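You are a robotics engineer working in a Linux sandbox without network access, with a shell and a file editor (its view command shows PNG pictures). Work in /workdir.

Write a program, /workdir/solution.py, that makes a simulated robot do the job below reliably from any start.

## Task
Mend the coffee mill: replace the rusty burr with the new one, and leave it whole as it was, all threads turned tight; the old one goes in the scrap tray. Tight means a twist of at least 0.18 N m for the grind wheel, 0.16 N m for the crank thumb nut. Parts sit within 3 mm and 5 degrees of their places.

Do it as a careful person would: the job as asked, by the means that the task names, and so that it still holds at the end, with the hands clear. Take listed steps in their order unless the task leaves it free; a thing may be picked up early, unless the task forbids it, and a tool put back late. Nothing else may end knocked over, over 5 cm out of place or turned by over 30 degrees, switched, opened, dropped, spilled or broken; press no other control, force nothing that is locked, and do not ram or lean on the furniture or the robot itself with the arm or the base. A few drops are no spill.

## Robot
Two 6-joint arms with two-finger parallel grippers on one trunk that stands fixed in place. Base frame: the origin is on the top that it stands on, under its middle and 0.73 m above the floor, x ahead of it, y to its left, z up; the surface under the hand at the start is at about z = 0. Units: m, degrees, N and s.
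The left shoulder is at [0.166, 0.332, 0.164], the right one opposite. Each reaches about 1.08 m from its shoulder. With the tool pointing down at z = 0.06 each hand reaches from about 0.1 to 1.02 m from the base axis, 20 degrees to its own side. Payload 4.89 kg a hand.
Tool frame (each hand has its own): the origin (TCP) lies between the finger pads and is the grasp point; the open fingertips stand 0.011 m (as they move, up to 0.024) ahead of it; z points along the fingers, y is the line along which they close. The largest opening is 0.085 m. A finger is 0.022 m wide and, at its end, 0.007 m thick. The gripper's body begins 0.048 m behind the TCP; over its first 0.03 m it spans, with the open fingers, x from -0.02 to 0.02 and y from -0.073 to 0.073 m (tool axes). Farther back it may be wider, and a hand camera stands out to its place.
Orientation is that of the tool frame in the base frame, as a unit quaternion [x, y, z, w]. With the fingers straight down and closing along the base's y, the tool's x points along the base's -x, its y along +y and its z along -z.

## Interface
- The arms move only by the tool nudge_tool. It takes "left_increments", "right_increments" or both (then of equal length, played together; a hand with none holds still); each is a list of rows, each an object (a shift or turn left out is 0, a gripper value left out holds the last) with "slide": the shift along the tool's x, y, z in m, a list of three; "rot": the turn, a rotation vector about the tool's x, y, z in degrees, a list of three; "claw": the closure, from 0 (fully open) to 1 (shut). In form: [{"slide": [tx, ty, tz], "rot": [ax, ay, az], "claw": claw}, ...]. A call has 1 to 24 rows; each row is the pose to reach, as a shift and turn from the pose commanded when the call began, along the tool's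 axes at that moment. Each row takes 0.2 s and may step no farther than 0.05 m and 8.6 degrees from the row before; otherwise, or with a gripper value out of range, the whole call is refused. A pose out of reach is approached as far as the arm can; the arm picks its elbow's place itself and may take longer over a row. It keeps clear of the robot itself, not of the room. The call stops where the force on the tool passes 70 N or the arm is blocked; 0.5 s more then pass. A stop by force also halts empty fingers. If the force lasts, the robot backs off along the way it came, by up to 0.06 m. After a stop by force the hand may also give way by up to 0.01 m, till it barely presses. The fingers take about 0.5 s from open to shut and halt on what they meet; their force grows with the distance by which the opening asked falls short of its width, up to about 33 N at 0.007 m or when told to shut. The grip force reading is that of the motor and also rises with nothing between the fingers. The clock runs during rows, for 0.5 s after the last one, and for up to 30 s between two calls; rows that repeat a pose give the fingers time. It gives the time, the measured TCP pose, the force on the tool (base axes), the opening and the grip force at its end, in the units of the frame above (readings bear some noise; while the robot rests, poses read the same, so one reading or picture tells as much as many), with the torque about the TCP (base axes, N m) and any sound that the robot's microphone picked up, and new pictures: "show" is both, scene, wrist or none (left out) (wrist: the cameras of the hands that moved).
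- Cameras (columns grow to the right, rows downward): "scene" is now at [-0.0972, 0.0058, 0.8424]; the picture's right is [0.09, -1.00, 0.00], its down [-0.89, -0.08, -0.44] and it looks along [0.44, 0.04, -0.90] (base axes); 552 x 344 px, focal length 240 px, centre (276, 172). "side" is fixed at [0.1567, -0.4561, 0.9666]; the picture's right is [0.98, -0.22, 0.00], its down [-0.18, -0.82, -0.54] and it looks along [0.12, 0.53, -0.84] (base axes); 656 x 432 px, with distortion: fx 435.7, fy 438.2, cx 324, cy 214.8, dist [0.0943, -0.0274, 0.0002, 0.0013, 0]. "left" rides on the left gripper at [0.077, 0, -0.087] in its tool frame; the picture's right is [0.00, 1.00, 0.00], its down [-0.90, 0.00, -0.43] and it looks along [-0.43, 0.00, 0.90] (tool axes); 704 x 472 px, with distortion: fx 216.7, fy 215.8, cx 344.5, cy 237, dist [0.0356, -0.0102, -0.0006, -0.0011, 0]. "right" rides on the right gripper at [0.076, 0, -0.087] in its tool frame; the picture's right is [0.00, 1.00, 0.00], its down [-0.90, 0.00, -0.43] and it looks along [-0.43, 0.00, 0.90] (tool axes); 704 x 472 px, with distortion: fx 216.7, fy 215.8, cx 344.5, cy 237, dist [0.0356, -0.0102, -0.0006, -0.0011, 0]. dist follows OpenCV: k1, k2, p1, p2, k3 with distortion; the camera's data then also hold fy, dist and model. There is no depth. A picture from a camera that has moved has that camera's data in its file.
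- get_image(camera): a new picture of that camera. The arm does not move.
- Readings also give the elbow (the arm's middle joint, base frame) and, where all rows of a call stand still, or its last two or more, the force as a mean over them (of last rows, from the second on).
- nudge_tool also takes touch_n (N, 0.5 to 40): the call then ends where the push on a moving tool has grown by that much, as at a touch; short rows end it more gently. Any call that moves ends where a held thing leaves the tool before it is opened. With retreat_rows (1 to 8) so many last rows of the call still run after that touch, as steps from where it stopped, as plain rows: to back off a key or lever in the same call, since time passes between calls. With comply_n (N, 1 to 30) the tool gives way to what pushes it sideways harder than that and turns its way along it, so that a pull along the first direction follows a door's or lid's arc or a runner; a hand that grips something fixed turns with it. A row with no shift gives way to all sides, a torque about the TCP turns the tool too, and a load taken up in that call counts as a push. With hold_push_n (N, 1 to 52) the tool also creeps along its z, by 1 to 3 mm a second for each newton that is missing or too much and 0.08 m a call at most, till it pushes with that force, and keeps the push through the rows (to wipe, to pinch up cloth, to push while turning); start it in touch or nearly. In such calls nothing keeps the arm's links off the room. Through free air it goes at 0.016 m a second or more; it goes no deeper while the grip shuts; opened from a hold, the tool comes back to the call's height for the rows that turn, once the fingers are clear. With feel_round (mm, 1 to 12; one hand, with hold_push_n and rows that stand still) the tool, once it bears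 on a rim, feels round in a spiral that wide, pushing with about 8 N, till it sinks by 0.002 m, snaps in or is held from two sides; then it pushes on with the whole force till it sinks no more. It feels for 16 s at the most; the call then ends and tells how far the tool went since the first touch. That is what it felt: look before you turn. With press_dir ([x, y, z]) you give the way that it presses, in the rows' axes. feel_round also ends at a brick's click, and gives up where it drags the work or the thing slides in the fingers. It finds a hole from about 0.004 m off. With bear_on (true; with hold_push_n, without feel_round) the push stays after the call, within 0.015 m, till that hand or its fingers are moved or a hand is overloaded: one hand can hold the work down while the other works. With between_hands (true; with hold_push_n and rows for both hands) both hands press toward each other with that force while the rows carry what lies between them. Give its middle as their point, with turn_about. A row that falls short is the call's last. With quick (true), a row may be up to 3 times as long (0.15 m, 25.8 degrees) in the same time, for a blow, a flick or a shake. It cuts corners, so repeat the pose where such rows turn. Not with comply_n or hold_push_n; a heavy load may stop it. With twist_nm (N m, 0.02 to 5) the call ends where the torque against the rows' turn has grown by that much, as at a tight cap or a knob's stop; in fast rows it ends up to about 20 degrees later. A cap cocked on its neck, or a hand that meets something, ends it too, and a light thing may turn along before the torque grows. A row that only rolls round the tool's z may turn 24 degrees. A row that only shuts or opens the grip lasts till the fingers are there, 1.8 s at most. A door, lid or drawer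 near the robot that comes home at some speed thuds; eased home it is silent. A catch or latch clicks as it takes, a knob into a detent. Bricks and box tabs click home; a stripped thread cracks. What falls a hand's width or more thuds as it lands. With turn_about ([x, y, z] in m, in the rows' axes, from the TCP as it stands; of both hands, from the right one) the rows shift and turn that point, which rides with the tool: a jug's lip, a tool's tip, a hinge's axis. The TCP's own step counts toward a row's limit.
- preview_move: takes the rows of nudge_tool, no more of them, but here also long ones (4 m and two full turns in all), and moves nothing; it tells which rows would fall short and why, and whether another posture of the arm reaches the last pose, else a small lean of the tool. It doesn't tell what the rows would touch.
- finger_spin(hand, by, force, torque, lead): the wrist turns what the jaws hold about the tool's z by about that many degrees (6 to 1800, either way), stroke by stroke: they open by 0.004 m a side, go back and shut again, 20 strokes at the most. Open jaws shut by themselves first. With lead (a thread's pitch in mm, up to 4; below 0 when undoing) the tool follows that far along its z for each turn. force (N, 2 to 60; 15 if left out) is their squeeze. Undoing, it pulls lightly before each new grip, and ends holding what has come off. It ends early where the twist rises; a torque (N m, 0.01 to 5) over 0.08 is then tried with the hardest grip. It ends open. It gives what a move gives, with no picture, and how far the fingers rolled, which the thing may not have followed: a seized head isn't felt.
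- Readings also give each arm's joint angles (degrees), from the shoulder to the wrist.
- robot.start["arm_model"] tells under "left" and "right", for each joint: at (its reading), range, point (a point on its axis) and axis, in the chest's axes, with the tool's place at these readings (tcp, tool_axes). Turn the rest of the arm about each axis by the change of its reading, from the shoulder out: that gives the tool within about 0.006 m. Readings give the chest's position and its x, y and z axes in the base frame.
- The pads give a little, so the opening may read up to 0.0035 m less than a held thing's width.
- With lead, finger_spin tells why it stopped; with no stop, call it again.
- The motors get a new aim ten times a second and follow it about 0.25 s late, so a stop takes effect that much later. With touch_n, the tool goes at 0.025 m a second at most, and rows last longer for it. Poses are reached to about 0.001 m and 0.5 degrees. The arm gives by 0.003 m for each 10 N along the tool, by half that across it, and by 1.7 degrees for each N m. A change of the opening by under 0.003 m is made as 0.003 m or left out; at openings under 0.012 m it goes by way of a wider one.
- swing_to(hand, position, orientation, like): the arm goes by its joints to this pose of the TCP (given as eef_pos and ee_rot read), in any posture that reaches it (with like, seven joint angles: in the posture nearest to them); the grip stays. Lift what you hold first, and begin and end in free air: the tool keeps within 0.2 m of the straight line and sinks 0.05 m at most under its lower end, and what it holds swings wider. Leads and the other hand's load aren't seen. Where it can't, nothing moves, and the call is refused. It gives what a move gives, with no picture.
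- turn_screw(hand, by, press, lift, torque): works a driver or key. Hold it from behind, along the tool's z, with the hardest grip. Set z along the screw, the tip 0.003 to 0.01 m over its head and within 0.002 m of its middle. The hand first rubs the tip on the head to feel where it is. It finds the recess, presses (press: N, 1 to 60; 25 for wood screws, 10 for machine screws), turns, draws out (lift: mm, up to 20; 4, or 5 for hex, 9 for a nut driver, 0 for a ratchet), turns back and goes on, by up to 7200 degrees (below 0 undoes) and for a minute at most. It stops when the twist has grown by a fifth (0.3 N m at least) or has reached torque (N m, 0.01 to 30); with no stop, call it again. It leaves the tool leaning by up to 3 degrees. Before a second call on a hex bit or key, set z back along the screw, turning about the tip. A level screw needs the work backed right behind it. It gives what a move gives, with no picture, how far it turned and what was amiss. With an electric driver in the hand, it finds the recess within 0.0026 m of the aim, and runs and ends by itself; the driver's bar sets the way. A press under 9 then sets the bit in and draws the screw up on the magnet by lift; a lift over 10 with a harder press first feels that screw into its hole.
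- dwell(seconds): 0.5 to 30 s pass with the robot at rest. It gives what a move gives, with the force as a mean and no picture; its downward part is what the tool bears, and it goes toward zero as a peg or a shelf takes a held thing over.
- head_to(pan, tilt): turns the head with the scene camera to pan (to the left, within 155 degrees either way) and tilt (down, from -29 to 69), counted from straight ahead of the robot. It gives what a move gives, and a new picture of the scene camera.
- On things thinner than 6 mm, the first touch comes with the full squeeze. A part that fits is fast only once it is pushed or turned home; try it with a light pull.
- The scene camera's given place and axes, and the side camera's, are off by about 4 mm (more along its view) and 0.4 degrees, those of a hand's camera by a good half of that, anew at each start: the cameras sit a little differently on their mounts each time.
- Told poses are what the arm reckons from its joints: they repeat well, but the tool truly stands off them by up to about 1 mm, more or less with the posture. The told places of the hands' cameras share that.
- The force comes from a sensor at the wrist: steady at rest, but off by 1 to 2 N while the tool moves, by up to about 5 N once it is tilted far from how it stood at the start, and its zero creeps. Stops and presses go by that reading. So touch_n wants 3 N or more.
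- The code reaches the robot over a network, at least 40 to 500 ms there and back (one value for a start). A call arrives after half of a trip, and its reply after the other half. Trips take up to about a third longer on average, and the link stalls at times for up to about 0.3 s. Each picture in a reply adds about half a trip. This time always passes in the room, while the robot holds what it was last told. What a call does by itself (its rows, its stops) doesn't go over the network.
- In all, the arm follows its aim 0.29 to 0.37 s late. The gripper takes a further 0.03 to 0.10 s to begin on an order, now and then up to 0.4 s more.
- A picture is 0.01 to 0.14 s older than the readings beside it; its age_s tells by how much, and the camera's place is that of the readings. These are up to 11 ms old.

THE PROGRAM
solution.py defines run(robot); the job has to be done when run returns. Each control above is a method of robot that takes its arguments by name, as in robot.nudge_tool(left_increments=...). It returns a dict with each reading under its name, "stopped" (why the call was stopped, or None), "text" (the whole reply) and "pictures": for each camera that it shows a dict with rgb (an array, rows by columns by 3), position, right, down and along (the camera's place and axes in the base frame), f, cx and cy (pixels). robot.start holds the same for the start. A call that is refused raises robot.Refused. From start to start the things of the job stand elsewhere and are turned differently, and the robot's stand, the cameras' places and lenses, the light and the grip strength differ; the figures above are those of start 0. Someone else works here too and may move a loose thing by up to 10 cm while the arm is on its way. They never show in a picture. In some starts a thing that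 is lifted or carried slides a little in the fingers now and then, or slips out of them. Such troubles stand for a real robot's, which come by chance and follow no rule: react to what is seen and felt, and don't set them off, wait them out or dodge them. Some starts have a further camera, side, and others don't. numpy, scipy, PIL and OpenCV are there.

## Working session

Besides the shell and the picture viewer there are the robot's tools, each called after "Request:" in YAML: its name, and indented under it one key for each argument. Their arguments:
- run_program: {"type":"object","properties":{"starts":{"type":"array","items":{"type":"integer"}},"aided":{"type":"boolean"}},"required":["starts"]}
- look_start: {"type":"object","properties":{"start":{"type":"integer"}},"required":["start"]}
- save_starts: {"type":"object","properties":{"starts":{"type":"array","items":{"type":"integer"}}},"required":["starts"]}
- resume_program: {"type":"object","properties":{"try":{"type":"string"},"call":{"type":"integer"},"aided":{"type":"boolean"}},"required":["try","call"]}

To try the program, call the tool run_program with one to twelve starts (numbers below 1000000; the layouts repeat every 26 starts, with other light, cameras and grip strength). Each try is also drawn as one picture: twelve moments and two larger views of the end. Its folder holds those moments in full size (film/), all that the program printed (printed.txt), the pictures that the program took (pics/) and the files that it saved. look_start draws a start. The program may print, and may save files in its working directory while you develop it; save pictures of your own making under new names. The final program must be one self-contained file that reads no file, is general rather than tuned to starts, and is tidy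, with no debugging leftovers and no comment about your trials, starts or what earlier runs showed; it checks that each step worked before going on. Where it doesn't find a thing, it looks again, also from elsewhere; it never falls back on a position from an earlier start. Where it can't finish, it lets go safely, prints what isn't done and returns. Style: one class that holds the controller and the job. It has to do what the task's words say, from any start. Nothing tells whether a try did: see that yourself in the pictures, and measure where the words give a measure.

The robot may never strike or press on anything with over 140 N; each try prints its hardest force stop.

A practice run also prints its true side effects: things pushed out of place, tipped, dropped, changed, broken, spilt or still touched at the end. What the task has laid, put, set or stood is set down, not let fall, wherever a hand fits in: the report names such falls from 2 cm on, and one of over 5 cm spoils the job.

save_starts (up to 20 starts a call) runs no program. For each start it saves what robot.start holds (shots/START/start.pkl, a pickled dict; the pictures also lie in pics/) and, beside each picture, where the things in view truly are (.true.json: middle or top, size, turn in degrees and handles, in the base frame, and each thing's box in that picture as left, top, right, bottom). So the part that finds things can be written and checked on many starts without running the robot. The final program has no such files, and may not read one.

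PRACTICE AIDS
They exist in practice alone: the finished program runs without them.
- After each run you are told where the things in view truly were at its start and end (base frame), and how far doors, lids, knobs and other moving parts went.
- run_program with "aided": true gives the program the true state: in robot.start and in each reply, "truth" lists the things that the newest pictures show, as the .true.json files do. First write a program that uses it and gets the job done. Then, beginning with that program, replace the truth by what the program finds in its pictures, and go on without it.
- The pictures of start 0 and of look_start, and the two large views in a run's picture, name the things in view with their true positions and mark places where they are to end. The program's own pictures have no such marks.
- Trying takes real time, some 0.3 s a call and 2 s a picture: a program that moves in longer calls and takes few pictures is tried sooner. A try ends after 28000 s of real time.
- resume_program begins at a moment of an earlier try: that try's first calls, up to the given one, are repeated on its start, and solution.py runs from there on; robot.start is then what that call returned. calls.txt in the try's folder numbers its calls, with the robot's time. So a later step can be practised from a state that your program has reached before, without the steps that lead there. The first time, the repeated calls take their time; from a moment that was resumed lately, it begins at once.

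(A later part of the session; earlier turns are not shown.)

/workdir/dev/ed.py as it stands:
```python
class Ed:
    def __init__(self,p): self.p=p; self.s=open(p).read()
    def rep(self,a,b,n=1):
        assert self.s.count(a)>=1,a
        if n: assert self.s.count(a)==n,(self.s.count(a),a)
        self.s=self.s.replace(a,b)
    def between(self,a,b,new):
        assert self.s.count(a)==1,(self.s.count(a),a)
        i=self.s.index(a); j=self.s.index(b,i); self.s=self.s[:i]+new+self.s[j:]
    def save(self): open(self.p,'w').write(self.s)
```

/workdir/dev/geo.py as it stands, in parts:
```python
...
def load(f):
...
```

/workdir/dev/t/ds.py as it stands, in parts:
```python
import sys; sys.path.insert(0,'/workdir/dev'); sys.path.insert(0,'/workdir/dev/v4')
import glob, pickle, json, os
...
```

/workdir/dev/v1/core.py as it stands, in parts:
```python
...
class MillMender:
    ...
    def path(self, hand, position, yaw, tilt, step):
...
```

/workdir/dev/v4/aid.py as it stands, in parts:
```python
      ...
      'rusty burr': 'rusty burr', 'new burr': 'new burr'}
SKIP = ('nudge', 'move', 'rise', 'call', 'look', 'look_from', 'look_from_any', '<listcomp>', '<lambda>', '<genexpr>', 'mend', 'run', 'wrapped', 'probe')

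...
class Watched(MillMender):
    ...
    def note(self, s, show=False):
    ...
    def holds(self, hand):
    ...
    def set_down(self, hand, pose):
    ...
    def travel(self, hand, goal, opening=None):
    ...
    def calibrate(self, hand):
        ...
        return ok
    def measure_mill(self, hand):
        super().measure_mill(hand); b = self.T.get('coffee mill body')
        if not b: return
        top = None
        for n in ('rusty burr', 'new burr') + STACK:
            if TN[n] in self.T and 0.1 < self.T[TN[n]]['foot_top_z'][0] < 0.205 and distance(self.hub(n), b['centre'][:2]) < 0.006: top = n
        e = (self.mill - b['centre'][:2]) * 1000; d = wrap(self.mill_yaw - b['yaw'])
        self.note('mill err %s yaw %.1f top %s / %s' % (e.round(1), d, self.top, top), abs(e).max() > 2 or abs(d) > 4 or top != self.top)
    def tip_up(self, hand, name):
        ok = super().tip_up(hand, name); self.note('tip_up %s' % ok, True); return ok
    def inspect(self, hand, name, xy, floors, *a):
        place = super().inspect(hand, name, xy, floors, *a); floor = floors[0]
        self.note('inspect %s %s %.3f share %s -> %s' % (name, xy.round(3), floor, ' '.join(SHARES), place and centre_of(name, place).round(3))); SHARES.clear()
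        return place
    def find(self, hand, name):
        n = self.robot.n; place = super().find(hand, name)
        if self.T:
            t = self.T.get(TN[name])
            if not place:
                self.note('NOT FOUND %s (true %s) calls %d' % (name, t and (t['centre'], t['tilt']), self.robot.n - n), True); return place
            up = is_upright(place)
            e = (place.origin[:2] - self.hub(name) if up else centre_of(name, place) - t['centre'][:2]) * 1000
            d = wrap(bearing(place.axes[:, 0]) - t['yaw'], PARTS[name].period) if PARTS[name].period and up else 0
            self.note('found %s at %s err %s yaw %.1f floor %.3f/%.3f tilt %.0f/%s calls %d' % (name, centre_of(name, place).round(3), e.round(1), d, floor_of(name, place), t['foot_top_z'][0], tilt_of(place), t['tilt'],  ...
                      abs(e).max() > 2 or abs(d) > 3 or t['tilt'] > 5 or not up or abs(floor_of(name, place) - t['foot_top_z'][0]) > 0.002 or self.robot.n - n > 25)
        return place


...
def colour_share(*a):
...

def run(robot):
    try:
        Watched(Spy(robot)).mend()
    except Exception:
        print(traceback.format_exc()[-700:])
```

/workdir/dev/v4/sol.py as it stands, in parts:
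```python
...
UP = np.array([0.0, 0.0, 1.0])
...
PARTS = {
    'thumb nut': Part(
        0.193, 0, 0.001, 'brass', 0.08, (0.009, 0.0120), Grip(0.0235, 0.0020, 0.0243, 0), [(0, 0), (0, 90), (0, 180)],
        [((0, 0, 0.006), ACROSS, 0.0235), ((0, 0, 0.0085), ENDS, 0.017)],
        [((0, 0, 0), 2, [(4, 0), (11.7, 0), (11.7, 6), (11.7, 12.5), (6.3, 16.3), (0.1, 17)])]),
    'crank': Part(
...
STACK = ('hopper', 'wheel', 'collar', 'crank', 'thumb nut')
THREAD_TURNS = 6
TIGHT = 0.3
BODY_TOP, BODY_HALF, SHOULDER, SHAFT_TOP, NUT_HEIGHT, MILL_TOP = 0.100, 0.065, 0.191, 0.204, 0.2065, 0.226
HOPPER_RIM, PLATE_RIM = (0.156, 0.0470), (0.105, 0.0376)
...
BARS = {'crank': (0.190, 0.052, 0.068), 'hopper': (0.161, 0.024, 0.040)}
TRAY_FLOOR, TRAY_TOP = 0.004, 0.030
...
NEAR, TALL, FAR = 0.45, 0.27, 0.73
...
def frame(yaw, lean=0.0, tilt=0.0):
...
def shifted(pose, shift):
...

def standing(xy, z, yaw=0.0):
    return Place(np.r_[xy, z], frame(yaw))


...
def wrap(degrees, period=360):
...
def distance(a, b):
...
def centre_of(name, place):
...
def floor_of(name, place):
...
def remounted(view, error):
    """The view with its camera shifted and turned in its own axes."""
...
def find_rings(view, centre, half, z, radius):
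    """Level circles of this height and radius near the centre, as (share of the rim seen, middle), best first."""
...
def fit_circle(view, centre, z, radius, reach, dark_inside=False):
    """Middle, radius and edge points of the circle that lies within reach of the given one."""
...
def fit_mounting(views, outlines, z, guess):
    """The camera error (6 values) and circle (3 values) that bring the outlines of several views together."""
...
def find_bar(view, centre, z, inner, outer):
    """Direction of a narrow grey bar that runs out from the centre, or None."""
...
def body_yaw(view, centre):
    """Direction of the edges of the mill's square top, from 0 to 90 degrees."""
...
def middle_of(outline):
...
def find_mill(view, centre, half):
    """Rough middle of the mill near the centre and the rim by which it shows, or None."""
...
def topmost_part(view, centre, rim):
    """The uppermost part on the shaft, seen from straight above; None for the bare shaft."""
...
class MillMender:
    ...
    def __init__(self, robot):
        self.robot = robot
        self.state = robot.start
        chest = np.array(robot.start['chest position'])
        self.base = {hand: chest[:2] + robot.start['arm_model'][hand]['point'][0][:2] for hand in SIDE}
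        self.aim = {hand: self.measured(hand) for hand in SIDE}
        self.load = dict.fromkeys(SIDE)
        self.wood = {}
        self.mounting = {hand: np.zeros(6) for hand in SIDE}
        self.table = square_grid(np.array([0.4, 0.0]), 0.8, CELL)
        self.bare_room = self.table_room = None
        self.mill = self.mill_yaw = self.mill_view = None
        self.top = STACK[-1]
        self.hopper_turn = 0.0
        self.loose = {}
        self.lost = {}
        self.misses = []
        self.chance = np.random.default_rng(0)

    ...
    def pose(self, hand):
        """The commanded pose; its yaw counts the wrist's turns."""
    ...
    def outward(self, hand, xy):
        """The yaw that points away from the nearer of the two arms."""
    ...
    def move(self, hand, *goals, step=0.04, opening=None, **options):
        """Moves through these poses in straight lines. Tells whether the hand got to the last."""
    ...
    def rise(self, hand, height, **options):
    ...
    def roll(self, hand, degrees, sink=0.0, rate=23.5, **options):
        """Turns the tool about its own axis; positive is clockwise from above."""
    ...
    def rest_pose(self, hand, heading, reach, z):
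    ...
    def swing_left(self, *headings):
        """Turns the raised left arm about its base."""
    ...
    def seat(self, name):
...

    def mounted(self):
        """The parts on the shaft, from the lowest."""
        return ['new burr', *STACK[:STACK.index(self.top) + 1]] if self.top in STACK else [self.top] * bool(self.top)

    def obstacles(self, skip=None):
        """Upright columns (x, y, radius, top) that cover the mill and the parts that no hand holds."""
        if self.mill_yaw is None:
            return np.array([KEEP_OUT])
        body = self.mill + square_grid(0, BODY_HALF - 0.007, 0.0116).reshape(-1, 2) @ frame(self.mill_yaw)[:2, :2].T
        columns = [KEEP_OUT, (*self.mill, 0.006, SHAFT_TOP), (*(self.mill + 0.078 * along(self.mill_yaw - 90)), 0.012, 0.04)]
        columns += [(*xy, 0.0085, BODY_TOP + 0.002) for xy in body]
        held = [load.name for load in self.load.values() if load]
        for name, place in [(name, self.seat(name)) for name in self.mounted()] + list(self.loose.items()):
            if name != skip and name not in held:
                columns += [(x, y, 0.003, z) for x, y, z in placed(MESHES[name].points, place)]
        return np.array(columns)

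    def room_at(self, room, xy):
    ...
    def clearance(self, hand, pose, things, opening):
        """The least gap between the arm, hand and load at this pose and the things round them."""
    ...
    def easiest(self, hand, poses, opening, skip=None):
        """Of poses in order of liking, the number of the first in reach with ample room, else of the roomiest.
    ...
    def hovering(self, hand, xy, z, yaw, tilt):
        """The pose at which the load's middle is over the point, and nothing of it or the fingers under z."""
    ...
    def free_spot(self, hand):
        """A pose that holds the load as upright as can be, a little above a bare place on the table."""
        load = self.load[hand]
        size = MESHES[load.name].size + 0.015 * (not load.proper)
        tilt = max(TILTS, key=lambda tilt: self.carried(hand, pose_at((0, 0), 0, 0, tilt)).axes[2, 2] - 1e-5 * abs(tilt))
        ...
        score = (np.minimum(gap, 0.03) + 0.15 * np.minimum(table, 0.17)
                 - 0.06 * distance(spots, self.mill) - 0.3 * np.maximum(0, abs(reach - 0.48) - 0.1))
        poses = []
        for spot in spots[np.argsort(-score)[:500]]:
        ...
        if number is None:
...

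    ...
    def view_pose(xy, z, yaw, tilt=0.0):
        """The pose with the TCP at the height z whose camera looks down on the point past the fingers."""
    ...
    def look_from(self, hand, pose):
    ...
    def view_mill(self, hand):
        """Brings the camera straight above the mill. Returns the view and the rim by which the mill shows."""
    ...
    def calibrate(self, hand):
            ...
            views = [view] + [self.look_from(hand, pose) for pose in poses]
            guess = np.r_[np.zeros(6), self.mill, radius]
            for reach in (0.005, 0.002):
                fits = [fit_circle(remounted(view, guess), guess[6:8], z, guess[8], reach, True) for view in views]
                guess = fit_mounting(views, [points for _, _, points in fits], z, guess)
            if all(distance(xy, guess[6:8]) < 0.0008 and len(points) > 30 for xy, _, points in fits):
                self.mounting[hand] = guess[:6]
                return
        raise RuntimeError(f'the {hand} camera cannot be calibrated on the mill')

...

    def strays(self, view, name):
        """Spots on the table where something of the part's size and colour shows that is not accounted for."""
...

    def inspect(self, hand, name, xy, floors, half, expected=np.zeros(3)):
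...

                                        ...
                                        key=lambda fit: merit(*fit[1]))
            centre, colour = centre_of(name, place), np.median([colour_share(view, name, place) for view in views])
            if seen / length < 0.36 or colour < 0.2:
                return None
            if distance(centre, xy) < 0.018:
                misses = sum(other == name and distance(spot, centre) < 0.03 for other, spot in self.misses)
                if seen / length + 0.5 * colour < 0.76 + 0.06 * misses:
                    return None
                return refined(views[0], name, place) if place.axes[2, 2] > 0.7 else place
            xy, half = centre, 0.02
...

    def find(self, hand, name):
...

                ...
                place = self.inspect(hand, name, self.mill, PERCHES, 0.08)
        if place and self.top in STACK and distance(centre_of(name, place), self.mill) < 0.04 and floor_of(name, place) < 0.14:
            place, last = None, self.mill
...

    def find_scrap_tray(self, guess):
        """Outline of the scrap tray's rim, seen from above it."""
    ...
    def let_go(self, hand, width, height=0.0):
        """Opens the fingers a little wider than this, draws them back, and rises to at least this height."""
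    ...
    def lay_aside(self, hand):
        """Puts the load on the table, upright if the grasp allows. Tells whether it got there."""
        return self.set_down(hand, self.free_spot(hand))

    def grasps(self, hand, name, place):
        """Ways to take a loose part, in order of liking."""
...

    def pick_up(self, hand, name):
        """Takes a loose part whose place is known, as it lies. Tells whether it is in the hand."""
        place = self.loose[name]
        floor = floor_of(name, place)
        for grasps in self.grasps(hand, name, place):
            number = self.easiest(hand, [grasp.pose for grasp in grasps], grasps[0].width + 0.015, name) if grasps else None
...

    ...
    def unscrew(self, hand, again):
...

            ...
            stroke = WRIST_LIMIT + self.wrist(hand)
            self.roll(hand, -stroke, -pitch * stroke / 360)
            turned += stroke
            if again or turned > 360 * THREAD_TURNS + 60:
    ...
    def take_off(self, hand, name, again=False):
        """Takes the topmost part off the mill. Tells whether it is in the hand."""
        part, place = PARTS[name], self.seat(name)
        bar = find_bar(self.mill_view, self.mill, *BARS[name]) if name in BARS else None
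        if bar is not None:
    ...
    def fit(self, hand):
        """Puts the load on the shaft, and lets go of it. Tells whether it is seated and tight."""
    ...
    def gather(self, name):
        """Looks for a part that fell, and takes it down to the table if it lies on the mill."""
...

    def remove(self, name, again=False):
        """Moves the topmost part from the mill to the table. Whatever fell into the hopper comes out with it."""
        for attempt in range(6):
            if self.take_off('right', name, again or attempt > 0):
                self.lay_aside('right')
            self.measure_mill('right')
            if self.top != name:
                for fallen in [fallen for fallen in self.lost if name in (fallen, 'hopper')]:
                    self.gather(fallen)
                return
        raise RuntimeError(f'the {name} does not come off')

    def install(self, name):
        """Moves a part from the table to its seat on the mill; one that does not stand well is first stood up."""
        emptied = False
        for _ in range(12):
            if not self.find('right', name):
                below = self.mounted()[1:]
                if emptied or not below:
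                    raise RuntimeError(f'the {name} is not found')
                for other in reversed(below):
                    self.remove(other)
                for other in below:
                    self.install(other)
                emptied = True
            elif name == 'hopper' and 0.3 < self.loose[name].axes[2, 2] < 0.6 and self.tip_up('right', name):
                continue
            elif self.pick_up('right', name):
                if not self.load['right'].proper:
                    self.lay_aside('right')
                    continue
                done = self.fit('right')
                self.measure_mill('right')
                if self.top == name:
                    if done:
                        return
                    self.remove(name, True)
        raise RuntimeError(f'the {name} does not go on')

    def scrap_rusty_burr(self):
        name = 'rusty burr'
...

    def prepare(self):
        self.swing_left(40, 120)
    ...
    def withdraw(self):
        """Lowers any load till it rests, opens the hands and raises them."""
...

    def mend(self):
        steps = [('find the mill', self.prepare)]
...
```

```bash
cd /workdir; mkdir -p dev/v5; cp dev/v4/{sol,aid,drop}.py dev/v5/; sed -i 's|dev/v4|dev/v5|' dev/t/ds.py; cat > /tmp/e1.py <<'E'
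import sys; sys.path.insert(0,'/workdir/dev')
from ed import Ed
e=Ed('/workdir/dev/v5/sol.py')
e.rep("""        self.top = STACK[-1]
        self.hopper_turn = 0.0
""","""        self.mounted = ['rusty burr', *STACK]
        self.handled = STACK[-1]
        self.hopper_turn = 0.0
""")
e.between("    def mounted(self):","    def obstacles","")
e.rep("for name in self.mounted()] + list(self.loose.items()):","for name in self.mounted] + list(self.loose.items()):")
e.rep("""        held = [load.name for load in self.load.values() if load]
""","""        columns += [(*xy, 0.02, 0.02) for xy in self.lost.values()]
        held = [load.name for load in self.load.values() if load]
""")
e.rep("""def standing(xy, z, yaw=0.0):""",'''def rolled(pose, degrees):
    """The pose turned about the tool's own axis."""
    angles = Rotation.from_matrix(frame(*pose[3:]) @ frame(degrees)).as_euler('ZXY', degrees=True)
    return np.r_[pose[:3], pose[3] + degrees + wrap(angles[0] - pose[3] - degrees), angles[1:]]


def standing(xy, z, yaw=0.0):''')
e.rep("""                 - 0.06 * distance(spots, self.mill) - 0.3 * np.maximum(0, abs(reach - 0.48) - 0.1))""",
"""                 - 0.06 * distance(spots, self.mill) - 0.3 * np.maximum(0, abs(reach - 0.48) - 0.1)
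                 - 0.3 * np.maximum(0, spots[:, 0] - FAR + 0.23))""")
# calibration
e.rep("""            guess = np.r_[np.zeros(6), self.mill, radius]
            for reach in (0.005, 0.002):
                fits = [fit_circle(remounted(view, guess), guess[6:8], z, guess[8], reach, True) for view in views]
                guess = fit_mounting(views, [points for _, _, points in fits], z, guess)
""","""            guess = np.r_[np.zeros(6), self.mill, radius]
            middles = [next((xy for _, xy in find_rings(view, self.mill, 0.02, z, radius)), self.mill) for view in views]
            for reach in (0.004, 0.002, 0.002):
                fits = [fit_circle(remounted(view, guess), xy, z, guess[8], reach, True) for view, xy in zip(views, middles)]
                guess = fit_mounting(views, [points for _, _, points in fits], z, guess)
                middles = [guess[6:8]] * len(views)
""")
e.between("    def measure_mill(self, hand):","    def strays",'''    def measure_mill(self, hand):
        """Measures where the mill stands and how it is turned, and sees if the part last handled is on its shaft."""
        name = self.handled
        self.mounted = [other for other in self.mounted if other != name]
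        if any(PARTS[fallen].seat < HOPPER_RIM[0] for fallen in self.lost):
            self.mill_view = self.look_from(hand, self.view_pose(self.mill, 0.26, self.outward(hand, self.mill)))
            if not find_mill(self.mill_view, self.mill, 0.011):
                return  # A fallen burr or hopper lies askew on it.
        self.mill_view, rim = self.view_mill(hand)
        if topmost_part(self.mill_view, self.mill, rim) == name:
            self.mounted.append(name)
            self.loose.pop(name, None)
            self.lost.pop(name, None)
        bar = find_bar(self.mill_view, self.mill, *BARS['crank']) if 'crank' in self.mounted and name != 'crank' else None
        rough = (self.mill_yaw or 0.0) if bar is None else bar
        self.mill_yaw = rough + wrap(body_yaw(self.mill_view, self.mill) - rough, 90)

''')
e.rep("""            centre, colour = centre_of(name, place), np.median([colour_share(view, name, place) for view in views])
            if seen / length < 0.36 or colour < 0.2:
                return None
""","""            centre, colour = centre_of(name, place), np.median([colour_share(view, name, place) for view in views])
            if floors[0] < TRAY_TOP:
                rests = floor_of(name, place) < TRAY_TOP and self.room_at(self.table_room, centre) > 0
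            else:
                rests = floor_of(name, place) > BODY_TOP - 0.003 - 0.4 * size
            if seen / length < 0.36 or colour < 0.2 or not rests:
                return None
""")
e.rep("if place and self.top in STACK and distance(","if place and 'hopper' in self.mounted and distance(")
e.rep('''    def grasps(self, hand, name, place):''','''    def tumble(self, hand):
        """Turns the held hopper round aslant just over the table, so that what has fallen into it drops out."""
        spot, things = self.free_spot(hand), self.obstacles()
        sweep = np.r_[0:135:15, 135:-135:-15, -135:1:15]
        paths = [[rolled(self.hovering(hand, spot[:2], 0.008, spot[3] + turn, 50), degrees - turn) for degrees in sweep]
                 for turn in (0, -30, 30, -60, 60, -90, 90)]
        paths = [path for path in paths if min(self.clearance(hand, pose, things, 0.022) for pose in path) > 0.005]
        number = self.easiest(hand, [path[0] for path in paths], 0.022)
        if number is not None and self.travel(hand, spot):
            self.move(hand, *paths[number], spot, shifted(spot, 0.04 * UP))
            self.lost = dict.fromkeys(self.lost, spot[:2])

    def grasps(self, hand, name, place):''')
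e.rep("""        place = self.loose[name]
        floor = floor_of(name, place)
""","""        self.handled, place = name, self.loose[name]
        floor = floor_of(name, place)
""")
e.rep("""        part, place = PARTS[name], self.seat(name)
        bar = find_bar(""","""        self.handled, part, place = name, PARTS[name], self.seat(name)
        bar = find_bar(""")
e.rep("""            self.roll(hand, -stroke, -pitch * stroke / 360)
""","""            self.roll(hand, -stroke, -pitch * stroke / 360 - 0.0005 * again)
""")
e.between("    def remove(self, name, again=False):","    def prepare",'''    def remove(self, name, again=False):
        """Moves the topmost part from the mill to the table. Whatever fell into the hopper comes out with it."""
        for attempt in range(7):
            if name not in self.mounted:
                for fallen in [fallen for fallen in self.lost if name in (fallen, 'hopper')]:
                    self.gather(fallen)
                return
            if self.take_off('right', name, again or attempt > 0):
                if again or attempt > 0:
                    self.measure_mill('right')
                if name == 'hopper' and self.lost and self.holds('right'):
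                    self.tumble('right')
                self.lay_aside('right')
            self.measure_mill('right')
        raise RuntimeError(f'the {name} does not come off')

    def install(self, name):
        """Moves a part from the table to its seat on the mill; one that does not stand well is first stood up.

        If it is nowhere to be seen, the hopper is taken off again and emptied."""
        emptied = False
        for _ in range(12):
            if name in self.mounted:
                self.remove(name, True)
            for lower in REBUILD[len(self.mounted):REBUILD.index(name)]:
                self.install(lower)
            if not self.find('right', name):
                if emptied or 'hopper' not in self.mounted:
                    raise RuntimeError(f'the {name} is not found')
                for lower in self.mounted[:0:-1]:
                    self.remove(lower)
                emptied = True
            elif name == 'hopper' and 0.3 < self.loose[name].axes[2, 2] < 0.6 and self.tip_up('right', name):
                continue
            elif self.pick_up('right', name):
                if not self.load['right'].proper:
                    self.lay_aside('right')
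                    continue
                done = self.fit('right')
                self.measure_mill('right')
                if done and name in self.mounted:
                    return
        raise RuntimeError(f'the {name} does not go on')

    def scrap_rusty_burr(self):
        name = 'rusty burr'
        self.travel('right', self.rest_pose('right', -20, 0.45, 0.30))
        self.swing_left(60, 0)
        tray = self.find_scrap_tray(np.array([0.25, 0.35]))
        if not self.mounting['left'].any():
            self.calibrate('left')
        self.measure_mill('left')
        laid = False
        for attempt in range(9):
            if name not in self.mounted:
                place = self.find('left', name)
                if not place:
                    raise RuntimeError('the rusty burr is not found')
                if (laid or attempt > 4) and cv2.pointPolygonTest(tray, tuple(centre_of(name, place)), True) > 0.012:
                    self.swing_left(30, 120)
                    self.measure_mill('right')
                    return
            laid = False
            if (self.take_off if name in self.mounted else self.pick_up)('left', name):
                tray = self.find_scrap_tray(middle_of(tray))
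                xy = middle_of(tray)
                laid = self.holds('left') and self.set_down('left', self.hovering('left', xy, 0.024, self.outward('left', xy), 30))
            if laid:
                self.mounted = []
            elif name in self.mounted:
                self.measure_mill('left')
        raise RuntimeError('the rusty burr does not get into the scrap tray')

''')
e.rep('''        return self.set_down(hand, self.free_spot(hand))''','''        return self.holds(hand) and self.set_down(hand, self.free_spot(hand))''')
e.between("    def mend(self):","def run(robot)",'''    def persist(self, hand, step, *arguments):
        """Runs a step. After a mishap the hand gets clear, looks at the mill anew, frees itself and tries again."""
        for _ in range(2):
            try:
                return step(*arguments)
            except RuntimeError:
                if self.load[hand] and distance(self.pose(hand)[:2], self.mill) < 0.02:
                    self.let_go(hand, self.load[hand].width)
                self.rise(hand, max(0, 0.28 - self.pose(hand)[2]), step=0.02)
                self.measure_mill(hand)
                self.lay_aside(hand)
        return step(*arguments)

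    def mend(self):
        steps = [(f'take the {name} off', 'right', self.remove, name) for name in reversed(STACK)]
        steps += [('put the rusty burr in the scrap tray', 'left', self.scrap_rusty_burr)]
        steps += [(f'put the {name} on', 'right', self.install, name) for name in REBUILD]
        try:
            self.prepare()
            while steps:
                self.persist(*steps[0][1:])
                steps.pop(0)
            print('The mill is mended and the rusty burr is in the scrap tray.')
        except (RuntimeError, self.robot.Refused) as trouble:
            print(f'Stopped because {trouble}. Not done: {"; ".join(step[0] for step in steps)}.')
        self.withdraw()


''')
e.rep("THREAD_TURNS = 6","REBUILD = ('new burr', *STACK)\nTHREAD_TURNS = 6")
e.save()
e=Ed('/workdir/dev/v5/aid.py')
e.rep("self.note('mill err %s yaw %.1f top %s / %s' % (e.round(1), d, self.top, top), abs(e).max() > 2 or abs(d) > 4 or top != self.top)",
"mine = self.mounted[-1] if self.mounted else None\n        self.note('mill err %s yaw %.1f top %s / %s' % (e.round(1), d, mine, top), abs(e).max() > 3 or abs(d) > 4 or top != mine)")
e.rep("    def tip_up(self","""    def tumble(self, hand):
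        n = self.robot.n; super().tumble(hand); self.note('tumble calls %d' % (self.robot.n - n), True)
    def persist(self, hand, step, *a):
        def wrapped(*a):
            try: return step(*a)
            except RuntimeError as trouble: self.note('RETRY %s' % trouble, True); raise
        return super().persist(hand, wrapped, *a)
    def tip_up(self""")
e.rep("'wrapped', 'probe')","'wrapped', 'probe', 'persist')")
e.rep("abs(e).max() > 2 or abs(d) > 3 or t['tilt']","abs(e).max() > 3 or abs(d) > 3 or t['tilt']")
e.save()
E
python /tmp/e1.py; grep -n "self.top\|mounted()" dev/v5/*.py; python -c "
import sys; sys.path.insert(0,'dev/v5'); import sol"
```

```text
(no output)
```

```bash
cd /workdir; cat > /tmp/e2.py <<'E'
import sys; sys.path.insert(0,'/workdir/dev')
from ed import Ed
e=Ed('/workdir/dev/v5/sol.py')
e.rep("        self.handled = STACK[-1]\n","        self.handled = 'mill'\n")
e.rep("""        name = self.handled
        self.mounted = [other for other in self.mounted if other != name]
        if any(""","""        name = self.handled
        beneath = [other for other in self.mounted if other != name]
        if any(""")
e.rep("""                return  # A fallen burr or hopper lies askew on it.
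        self.mill_view, rim = self.view_mill(hand)
""","""                self.mounted = beneath  # A fallen burr or hopper lies askew on it.
                return
        self.mill_view, rim = self.view_mill(hand)
        self.mounted = beneath
""")
e.save()
E
python /tmp/e2.py; cat dev/v5/sol.py dev/v5/aid.py dev/v5/drop.py > solution.py; python -c "import solution"
```

```text
(no output)
```

Request:
run_program:
  starts: [142,144,145,146,147,138]
  aided: true

```text
start 142: the program ran to its end; ended at 1854 s after 1096 calls; force stops 0; side effects: cmill crank was dropped, not set down; cmill hopper was dropped, not set down; cmill burr was dropped, not set down; picture: runs/037_start142/film.png
truly, at the start (base frame, m): coffee mill body middle [0.175, -0.085, 0.102], turned -128.0 degrees; new burr middle [0.258, -0.265, 0.02], turned -88.0 degrees; mill hopper middle [0.175, -0.085, 0.133], turned -128.0 degrees; mill crank middle [0.145, -0.124, 0.203], turned -128.0 degrees; grind wheel middle [0.175, -0.085, 0.168], turned -128.0 degrees; crank thumb nut middle [0.175, -0.085, 0.201], turned -128.0 degrees; rusty burr middle [0.175, -0.085, 0.119], turned -128.0 degrees; cmill scrap top [0.256, 0.449, 0.004], turned -66.0 degrees; coffee mill leaflet middle [0.656, 0.158, 0.133], turned -89.0 degrees
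truly, at the end (base frame, m): coffee mill body middle [0.186, -0.085, 0.102], turned 121.0 degrees; new burr middle [0.186, -0.085, 0.119], turned 32.0 degrees; mill hopper middle [0.186, -0.085, 0.133], turned 119.0 degrees; mill crank middle [0.164, -0.041, 0.203], turned 116.0 degrees; grind wheel middle [0.186, -0.085, 0.167], turned 167.0 degrees; crank thumb nut middle [0.186, -0.085, 0.201], turned 32.0 degrees; rusty burr middle [0.266, 0.449, 0.02], turned 66.0 degrees; cmill scrap top [0.256, 0.449, 0.004], turned -66.0 degrees; coffee mill drawer middle [0.203, -0.075, 0.028], slid to 0.0 (shut 0.0, open 0.06); blue parts tray middle [0.258, -0.265, 0.006], turned -88.0 degrees
truly, parts that move: coffee mill drawer slides from 0 (shut) to 60 (open) mm: 0 at the start, 0 to 0 on the way, 0 at the end
n ['set_down', 'lay_aside']
292 LOST new burr at [ 0.183 -0.076  0.276] in ['fit', 'install']
317 found new burr at [ 0.228 -0.159] err [ 1.6 -1.7] yaw 0.0 floor -0.003/-0.011 tilt 120/128 calls 18
322 pinch new burr [ 241 -171   27  133    6   -5] w21 -> True
324 set_down new burr [173 146  68  65   0  65] tilt 50
326 LOST new burr at [ 0.324 -0.094  0.105] in ['set_down', 'lay_aside']
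419 LOST wheel at [0.241 0.041 0.124] in ['fit', 'install']
448 LOST wheel at [ 0.181 -0.086  0.258] in ['fit', 'install']
476 NOT FOUND wheel (true ([0.194, -0.074, 0.132], 80)) calls 23
496 tumble calls 14
505 MOVED grind wheel [0.194, -0.074, 0.132] 135.0 -> [0.28, 0.129, 0.016] -169.0 tilt 90
518 found wheel at [0.28  0.128] err [ 0.  -1.3] yaw 0.0 floor 0.000/-0.007 tilt 90/90 calls 13
525 MOVED mill hopper [0.42, -0.28, 0.03] 2.0 -> [0.486, -0.234, 0.03] 1.0 tilt 0
578 found hopper at [ 0.491 -0.232] err [1.  0.2] yaw 0.7 floor 0.000/0.000 tilt 0/0 calls 57
610 found wheel at [0.281 0.129] err [ 0.9 -0.5] yaw 0.0 floor 0.000/-0.007 tilt 90/90 calls 10
616 pinch wheel [281 125  31  99   0 -15] w33 -> True
618 set_down wheel [ 403 -269   40    3    0   65] tilt 10
635 found wheel at [ 0.39  -0.269] err [0.  0.9] yaw 0.0 floor 0.000/0.000 tilt 180/180 calls 10
641 pinch wheel [ 393 -267   27 -150    0  -35] w33 -> True
643 set_down wheel [ 413 -269   40    3    0   65] tilt 80
660 found wheel at [ 0.387 -0.265] err [0.5 0.1] yaw 0.0 floor 0.000/-0.005 tilt 90/90 calls 10
665 pinch wheel [ 384 -265   31    2    0  -15] w33 -> True
667 set_down wheel [ 403 -269   40    3    0   65] tilt 10
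690 LOST wheel at [ 0.391 -0.27   0.07 ] in ['fit', 'install']
786 LOST collar at [ 0.276 -0.06   0.211] in ['fit', 'install']
811 pinch collar [296 -58  27 211   0  -5] w23 -> True
813 set_down collar [279 109  47  54   0  -5] tilt 0
838 LOST collar at [0.249 0.05  0.118] in ['fit', 'install']
893 LOST crank at [ 0.301 -0.12   0.152] in ['fit', 'install']
910 found crank at [ 0.348 -0.118] err [0.9 1.9] yaw -0.6 floor 0.003/0.000 tilt 2/0 calls 13
915 pinch crank [ 387  -94   51 -102   -2    5] w26 -> True
917 set_down crank [ 400 -138   70   18    0    5] tilt 0
943 LOST crank at [ 0.186 -0.086  0.26 ] in ['fit', 'install']
975 found crank at [0.216 0.112] err [0.5 0.5] yaw 0.0 floor 0.000/-0.008 tilt 75/75 calls 27
981 pinch crank [252  81  33 213   0 -15] w26 -> True
983 set_down crank [ 392 -162   60  108    0   60] tilt 0
The mill is mended and the rusty burr is in the scrap tray.

start 144: the program ran to its end; ended at 1084 s after 651 calls; force stops 0; side effects: cmill burr was dropped, not set down; cmill crank was dropped, not set down; cmill burr worn was dropped, not set down; picture: runs/037_start144/film.png
truly, at the start (base frame, m): coffee mill body middle [0.28, 0.192, 0.102], turned -42.0 degrees; new burr middle [0.225, -0.252, 0.02], turned -95.0 degrees; mill hopper middle [0.28, 0.192, 0.133], turned -42.0 degrees; lock collar middle [0.28, 0.192, 0.176], turned -42.0 degrees; mill crank middle [0.317, 0.159, 0.203], turned -42.0 degrees; grind wheel middle [0.28, 0.192, 0.168], turned -42.0 degrees; crank thumb nut middle [0.28, 0.192, 0.201], turned -42.0 degrees; rusty burr middle [0.28, 0.192, 0.119], turned -42.0 degrees; cmill scrap top [0.246, 0.453, 0.004], turned -101.0 degrees; scrap tray middle [0.246, 0.453, 0.015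], turned -101.0 degrees
truly, at the end (base frame, m): coffee mill body middle [0.28, 0.184, 0.102], turned -39.0 degrees; new burr middle [0.281, 0.183, 0.119], turned 167.0 degrees; mill hopper middle [0.28, 0.184, 0.133], turned -39.0 degrees; lock collar middle [0.28, 0.184, 0.176], turned -41.0 degrees; mill crank middle [0.317, 0.151, 0.203], turned -41.0 degrees; grind wheel middle [0.28, 0.184, 0.167], turned 94.0 degrees; crank thumb nut middle [0.28, 0.184, 0.201], turned 153.0 degrees; rusty burr middle [0.255, 0.454, 0.02], turned 33.0 degrees; cmill scrap top [0.246, 0.453, 0.004], turned -101.0 degrees; coffee mill drawer middle [0.267, 0.168, 0.028], slid to 0.0 (shut 0.0, open 0.06); coffee mill leaflet middle [0.63, 0.177, 0.133], turned -83.0 degrees
truly, parts that move: coffee mill drawer slides from 0 (shut) to 60 (open) mm: 0 at the start, 0 to 0 on the way, 0 at the end
67 LOST thumb nut at [0.244 0.047 0.071] in ['set_down', 'lay_aside']
98 LOST crank at [0.317 0.15  0.232] in ['set_down', 'lay_aside']
125 found crank at [0.459 0.035] err [ 0.8 -0.3] yaw 0.0 floor 0.000/-0.008 tilt 75/75 calls 23
238 LOST rusty burr at [0.333 0.248 0.234] in ['scrap_rusty_burr']
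315 LOST new burr at [0.286 0.183 0.276] in ['fit', 'install']
320 MOVED crank thumb nut [0.24, 0.06, 0.009] -10.0 -> [0.252, 0.054, 0.009] -27.0 tilt 0
373 found new burr at [0.185 0.003] err [-0.4 -0.7] yaw 0.0 floor 0.000/-0.017 tilt 111/111 calls 51
378 pinch new burr [204  -7  28 151   0 -15] w21 -> True
380 set_down new burr [ 196 -104   68   44    0   65] tilt 31
545 found crank at [0.459 0.035] err [ 0.8 -0.3] yaw 0.0 floor 0.000/-0.008 tilt 75/75 calls 8
550 pinch crank [419  63  32  35   0 -25] w26 -> True
552 set_down crank [347 -29  62  78   0  50] tilt 0
The mill is mended and the rusty burr is in the scrap tray.

start 145: the program ran to its end; ended at 1463 s after 887 calls; force stops 0; side effects: cmill burr worn was dropped, not set down; cmill hopper was dropped, not set down; cmill burr was dropped, not set down; picture: runs/037_start145/film.png
truly, at the start (base frame, m): coffee mill body middle [0.23, -0.087, 0.102], turned -45.0 degrees; new burr middle [0.221, -0.327, 0.02], turned -110.0 degrees; mill hopper middle [0.23, -0.087, 0.133], turned -45.0 degrees; lock collar middle [0.23, -0.087, 0.176], turned -45.0 degrees; mill crank middle [0.265, -0.122, 0.203], turned -45.0 degrees; grind wheel middle [0.23, -0.087, 0.168], turned -45.0 degrees; crank thumb nut middle [0.23, -0.087, 0.201], turned -45.0 degrees; rusty burr middle [0.23, -0.087, 0.119], turned -45.0 degrees; cmill scrap top [0.266, 0.463, 0.004], turned -73.0 degrees
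truly, at the end (base frame, m): coffee mill body middle [0.231, -0.084, 0.102], turned -44.0 degrees; new burr middle [0.231, -0.085, 0.119], turned -31.0 degrees; mill hopper middle [0.231, -0.084, 0.133], turned -44.0 degrees; lock collar middle [0.231, -0.084, 0.176], turned 43.0 degrees; mill crank middle [0.264, -0.12, 0.203], turned -47.0 degrees; grind wheel middle [0.231, -0.084, 0.167], turned -163.0 degrees; crank thumb nut middle [0.231, -0.084, 0.201], turned -168.0 degrees; rusty burr middle [0.273, 0.464, 0.02], turned -95.0 degrees; cmill scrap top [0.266, 0.463, 0.004], turned -73.0 degrees; coffee mill drawer middle [0.216, -0.099, 0.028], slid to 0.0 (shut 0.0, open 0.06); coffee mill leaflet middle [0.633, 0.096, 0.133], turned -82.0 degrees; blue parts tray middle [0.221, -0.327, 0.006], turned -110.0 degrees
truly, parts that move: coffee mill drawer slides from 0 (shut) to 60 (open) mm: 0 at the start, 0 to 0 on the way, 0 at the end
99 LOST collar at [0.267 0.088 0.111] in ['set_down', 'lay_aside']
170 LOST hopper at [ 0.279 -0.114  0.296] in ['set_down', 'lay_aside']
229 LOST rusty burr at [ 0.274 -0.039  0.268] in ['travel', 'find_scrap_tray']
292 LOST new burr at [ 0.244 -0.108  0.276] in ['fit', 'install']
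386 LOST wheel at [ 0.23  -0.079  0.258] in ['fit', 'install']
414 NOT FOUND wheel (true ([0.231, -0.059, 0.129], 139)) calls 23
433 tumble calls 14
442 MOVED grind wheel [0.231, -0.059, 0.129] 120.0 -> [0.229, -0.047, 0.114] 104.0 tilt 156
474 found wheel at [ 0.229 -0.046] err [0.1 0.7] yaw 0.0 floor 0.103/0.102 tilt 24/156 calls 32
480 pinch wheel [228 -38 133 -84   0 -24] w33 -> True
481 LOST wheel at [ 0.228 -0.038  0.224] in ['pick_up', 'gather']
505 found wheel at [ 0.229 -0.047] err [0.4 0.4] yaw 0.0 floor 0.103/0.102 tilt 26/156 calls 24
511 pinch wheel [229 -38 133 -85   0 -26] w33 -> True
513 set_down wheel [ 420 -300   45   -2    0    0] tilt 0
528 found wheel at [ 0.421 -0.3  ] err [-0.3  0.3] yaw 0.0 floor 0.000/0.000 tilt 0/180 calls 10
571 found wheel at [ 0.421 -0.299] err [-0.1  0.6] yaw 0.0 floor 0.000/0.000 tilt 0/180 calls 10
593 LOST wheel at [ 0.229 -0.085  0.193] in ['screw_on', 'fit']
593 screw_on False Mz -0.01 bottom 0.0000
627 found wheel at [0.23  0.129] err [-36.  147.2] yaw 0.0 floor 0.000/0.235 tilt 180/180 calls 10
632 pinch wheel [227 131  27 -30   0 -35] w33 -> True
634 set_down wheel [ 373 -290   40   -1    0   65] tilt 80
650 found wheel at [ 0.347 -0.292] err [0.5 0.3] yaw 0.0 floor 0.000/-0.005 tilt 90/90 calls 10
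655 pinch wheel [ 346 -292   31    2    0   -5] w33 -> True
657 set_down wheel [ 363 -290   40   -1    0   65] tilt 20
776 LOST crank at [ 0.403 -0.201  0.056] in ['pick_up', 'install']
The mill is mended and the rusty burr is in the scrap tray.

start 146: the program ran to its end; ended at 1391 s after 761 calls; force stops 1, the hardest at 567 N; side effects: none; picture: runs/037_start146/film.png
truly, at the start (base frame, m): coffee mill body middle [0.262, -0.114, 0.102], turned -20.0 degrees; new burr middle [0.253, -0.412, 0.02], turned -91.0 degrees; mill hopper middle [0.262, -0.114, 0.133], turned -20.0 degrees; lock collar middle [0.262, -0.114, 0.176], turned -20.0 degrees; mill crank middle [0.308, -0.131, 0.203], turned -20.0 degrees; grind wheel middle [0.262, -0.114, 0.168], turned -20.0 degrees; crank thumb nut middle [0.262, -0.114, 0.201], turned -20.0 degrees; rusty burr middle [0.262, -0.114, 0.119], turned -20.0 degrees; cmill scrap top [0.265, 0.321, 0.004], turned -68.0 degrees; coffee mill leaflet middle [0.623, 0.043, 0.133], turned -98.0 degrees; blue parts tray middle [0.253, -0.412, 0.006], turned -91.0 degrees
truly, at the end (base frame, m): coffee mill body middle [0.262, -0.113, 0.102], turned -20.0 degrees; new burr middle [0.262, -0.113, 0.119], turned -15.0 degrees; mill hopper middle [0.663, -0.21, 0.03], turned 162.0 degrees; lock collar middle [0.359, 0.049, 0.005], turned -46.0 degrees; mill crank middle [0.431, -0.3, 0.023], turned -3.0 degrees; grind wheel middle [0.22, 0.131, 0.005], turned -3.0 degrees; crank thumb nut middle [0.281, 0.07, 0.009], turned -12.0 degrees; rusty burr middle [0.275, 0.317, 0.02], turned -98.0 degrees; cmill scrap top [0.265, 0.321, 0.004], turned -68.0 degrees; scrap tray middle [0.265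, 0.321, 0.015], turned -68.0 degrees; coffee mill drawer middle [0.255, -0.132, 0.028], slid to 0.0 (shut 0.0, open 0.06)
truly, parts that move: coffee mill drawer slides from 0 (shut) to 60 (open) mm: 0 at the start, 0 to 0 on the way, 0 at the end
156 LOST hopper at [ 0.439 -0.45   0.092] in ['set_down', 'lay_aside']
262 LOST new burr at [ 0.312 -0.251  0.142] in ['fit', 'install']
293 LOST new burr at [ 0.279 -0.127  0.276] in ['fit', 'install']
336 found new burr at [ 0.288 -0.165] err [-0.1  0.7] yaw 0.0 floor 0.103/0.103 tilt 1/0 calls 36
375 LOST hopper at [ 0.287 -0.129  0.296] in ['fit', 'install']
380 MOVED coffee mill leaflet [0.623, 0.043, 0.133] -98.0 -> [0.638, 0.048, 0.133] -93.0 tilt 0
399 found hopper at [ 0.617 -0.287] err [ 0.5 -0.8] yaw 0.0 floor -0.026/-0.027 tilt 179/180 calls 17
! 405 hopper jaws<take<pick_up stopped in row 1 (right hand): the force on the tool passed its limit at 567 N (the readings are from after the stop); the command
407 pinch hopper [ 615 -290   43   88   -1  -35] w58 -> False
412 MOVED mill hopper [0.616, -0.286, 0.003] 145.0 -> [0.663, -0.21, 0.03] 162.0 tilt 0
439 found hopper at [ 0.662 -0.211] err [-1.1 -0.7] yaw 1.7 floor 0.000/0.000 tilt 0/0 calls 32
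558 NOT FOUND hopper (true ([0.663, -0.21, 0.03], 0)) calls 103
558 RETRY the hopper is not found
651 NOT FOUND hopper (true ([0.663, -0.21, 0.03], 0)) calls 87
651 RETRY the hopper is not found
760 NOT FOUND hopper (true ([0.663, -0.21, 0.03], 0)) calls 103
760 RETRY the hopper is not found
Stopped because the hopper is not found. Not done: put the hopper on; put the wheel on; put the collar on; put the crank on; put the thumb nut on.

start 147: the program ran to its end; ended at 1040 s after 561 calls; force stops 0; side effects: none; picture: runs/037_start147/film.png
truly, at the start (base frame, m): coffee mill body middle [0.274, -0.181, 0.102], turned -119.0 degrees; new burr middle [0.232, -0.413, 0.02], turned -116.0 degrees; mill hopper middle [0.274, -0.181, 0.133], turned -119.0 degrees; lock collar middle [0.274, -0.181, 0.176], turned -119.0 degrees; mill crank middle [0.25, -0.225, 0.203], turned -119.0 degrees; grind wheel middle [0.274, -0.181, 0.168], turned -119.0 degrees; crank thumb nut middle [0.274, -0.181, 0.201], turned -119.0 degrees; rusty burr middle [0.274, -0.181, 0.119], turned -119.0 degrees; cmill scrap top [0.265, 0.253, 0.004], turned -116.0 degrees; blue parts tray middle [0.232, -0.413, 0.006], turned -116.0 degrees; coffee mill leaflet middle [0.605, -0.085, 0.133], turned -100.0 degrees
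truly, at the end (base frame, m): coffee mill body middle [0.28, -0.18, 0.102], turned -118.0 degrees; new burr middle [0.28, -0.181, 0.119], turned -36.0 degrees; mill hopper middle [0.28, -0.181, 0.133], turned -118.0 degrees; lock collar middle [0.28, -0.18, 0.176], turned -120.0 degrees; mill crank middle [0.255, -0.223, 0.203], turned -121.0 degrees; grind wheel middle [0.28, -0.18, 0.167], turned 141.0 degrees; crank thumb nut middle [0.28, -0.18, 0.201], turned -64.0 degrees; rusty burr middle [0.273, 0.246, 0.02], turned 156.0 degrees; cmill scrap top [0.265, 0.253, 0.004], turned -116.0 degrees; coffee mill drawer middle [0.262, -0.17, 0.028], slid to 0.0 (shut 0.0, open 0.06); coffee mill leaflet middle [0.605, -0.085, 0.133], turned -100.0 degrees; blue parts tray middle [0.232, -0.413, 0.006], turned -116.0 degrees
truly, parts that move: coffee mill drawer slides from 0 (shut) to 60 (open) mm: 0 at the start, 0 to 0 on the way, 0 at the end
67 LOST thumb nut at [ 0.284 -0.165  0.251] in ['set_down', 'lay_aside']
114 LOST collar at [0.303 0.023 0.071] in ['set_down', 'lay_aside']
130 found collar at [ 0.312 -0.011] err [1.2 0.4] yaw 0.6 floor 0.000/0.000 tilt 0/180 calls 13
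267 LOST new burr at [ 0.285 -0.173  0.276] in ['fit', 'install']
318 found new burr at [ 0.296 -0.234] err [ 1.6 -0.3] yaw 0.0 floor 0.104/0.103 tilt 0/0 calls 44
443 found collar at [ 0.312 -0.011] err [0.9 0.4] yaw 0.8 floor 0.000/0.000 tilt 0/180 calls 10
460 MOVED crank thumb nut [0.349, -0.009, 0.009] 137.0 -> [0.418, -0.072, 0.009] 139.0 tilt 0
The mill is mended and the rusty burr is in the scrap tray.

start 138: the program ran to its end; ended at 1659 s after 1052 calls; force stops 0; side effects: none; picture: runs/037_start138/film.png
truly, at the start (base frame, m): coffee mill body middle [0.252, 0.113, 0.064], turned 169.0 degrees; new burr middle [0.26, -0.367, 0.02], turned -64.0 degrees; mill hopper middle [0.246, 0.083, 0.063], turned 169.0 degrees; lock collar middle [0.238, 0.04, 0.063], turned 169.0 degrees; mill crank middle [0.184, 0.023, 0.064], turned 169.0 degrees; grind wheel middle [0.24, 0.049, 0.063], turned 169.0 degrees; crank thumb nut middle [0.233, 0.016, 0.063], turned 169.0 degrees; cmill scrap top [0.218, 0.324, 0.004], turned -110.0 degrees; coffee mill drawer middle [0.266, 0.186, 0.086], slid to -0.0 (shut 0.0, open 0.06); coffee mill leaflet middle [0.625, -0.093, 0.133], turned -92.0 degrees
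truly, at the end (base frame, m): coffee mill body middle [0.242, 0.092, 0.102], turned 173.0 degrees; new burr middle [0.242, 0.092, 0.119], turned -114.0 degrees; mill hopper middle [0.242, 0.092, 0.133], turned 171.0 degrees; lock collar middle [0.242, 0.091, 0.176], turned 171.0 degrees; mill crank middle [0.194, 0.1, 0.203], turned 170.0 degrees; grind wheel middle [0.242, 0.092, 0.167], turned 54.0 degrees; crank thumb nut middle [0.242, 0.092, 0.201], turned -52.0 degrees; rusty burr middle [0.226, 0.32, 0.02], turned 176.0 degrees; cmill scrap top [0.218, 0.324, 0.004], turned -110.0 degrees; coffee mill drawer middle [0.245, 0.112, 0.028], slid to 0.0 (shut 0.0, open 0.06); coffee mill leaflet middle [0.625, -0.093, 0.133], turned -92.0 degrees; scrap tray middle [0.218, 0.324, 0.015], turned -110.0 degrees
truly, parts that move: coffee mill drawer slides from 0 (shut) to 60 (open) mm: -0 at the start, -0 to -0 on the way, 0 at the end
13 survey False [0.254 0.09 ]
31 pinch mill [234   4  78  80   0 -30] w24 -> True
31 mill [0.236 0.017 0.065] 92 ['0.58/92']; true {'name': 'crank thumb nut', 'centre': [0.233, 0.016, 0.063], 'size': [0.024, 0.023, 0.017], 'yaw': 169.0, 'tilt': 91, 'foot_top_z': [0.05, 0.076]}
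! 37  travel<survey<prepare right hand out of reach, : row 1 (row 1: joint 3 at its end (1 is at the shoulder); short by 0.018 m and 0.0 degrees)
255 MOVED mill hopper [0.401, -0.28, 0.03] -179.0 -> [0.353, -0.298, 0.03] -179.0 tilt 0
271 LOST new burr at [0.256 0.054 0.276] in ['fit', 'install']
629 found new burr at [ 0.307 -0.339] err [  50.5 -364.9] yaw 0.0 floor -0.004/0.103 tilt 100/0 calls 351
635 pinch new burr [ 295 -351   28   33   14    5] w21 -> False
645 found new burr at [ 0.321 -0.351] err [  63.5 -377.1] yaw 0.0 floor -0.008/0.103 tilt 104/0 calls 10
651 pinch new burr [ 310 -369   24   44   19   -5] w21 -> False
749 found new burr at [0.257 0.026] err [-0.3 -0.1] yaw 0.0 floor 0.105/0.103 tilt 0/0 calls 98
790 found hopper at [ 0.35  -0.301] err [-3.  -3.3] yaw 6.8 floor 0.000/0.000 tilt 0/0 calls 21
800 LOST hopper at [0.303 0.014 0.23 ] in ['fit', 'install']
819 found hopper at [0.368 0.003] err [-1.  -0.7] yaw 0.0 floor 0.000/-0.030 tilt 62/62 calls 13
819 tip_up False
824 pinch hopper [370 -25  39 -85   0   5] w58 -> True
826 set_down hopper [ 410 -300   38  -45    0   65] tilt 2
844 found hopper at [ 0.403 -0.281] err [ 0. -1.] yaw 0.0 floor 0.000/-0.036 tilt 62/62 calls 12
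849 tip_up True
853 MOVED mill hopper [0.403, -0.28, 0.039] -126.0 -> [0.431, -0.325, 0.03] -109.0 tilt 0
The mill is mended and the rusty burr is in the scrap tray.
```

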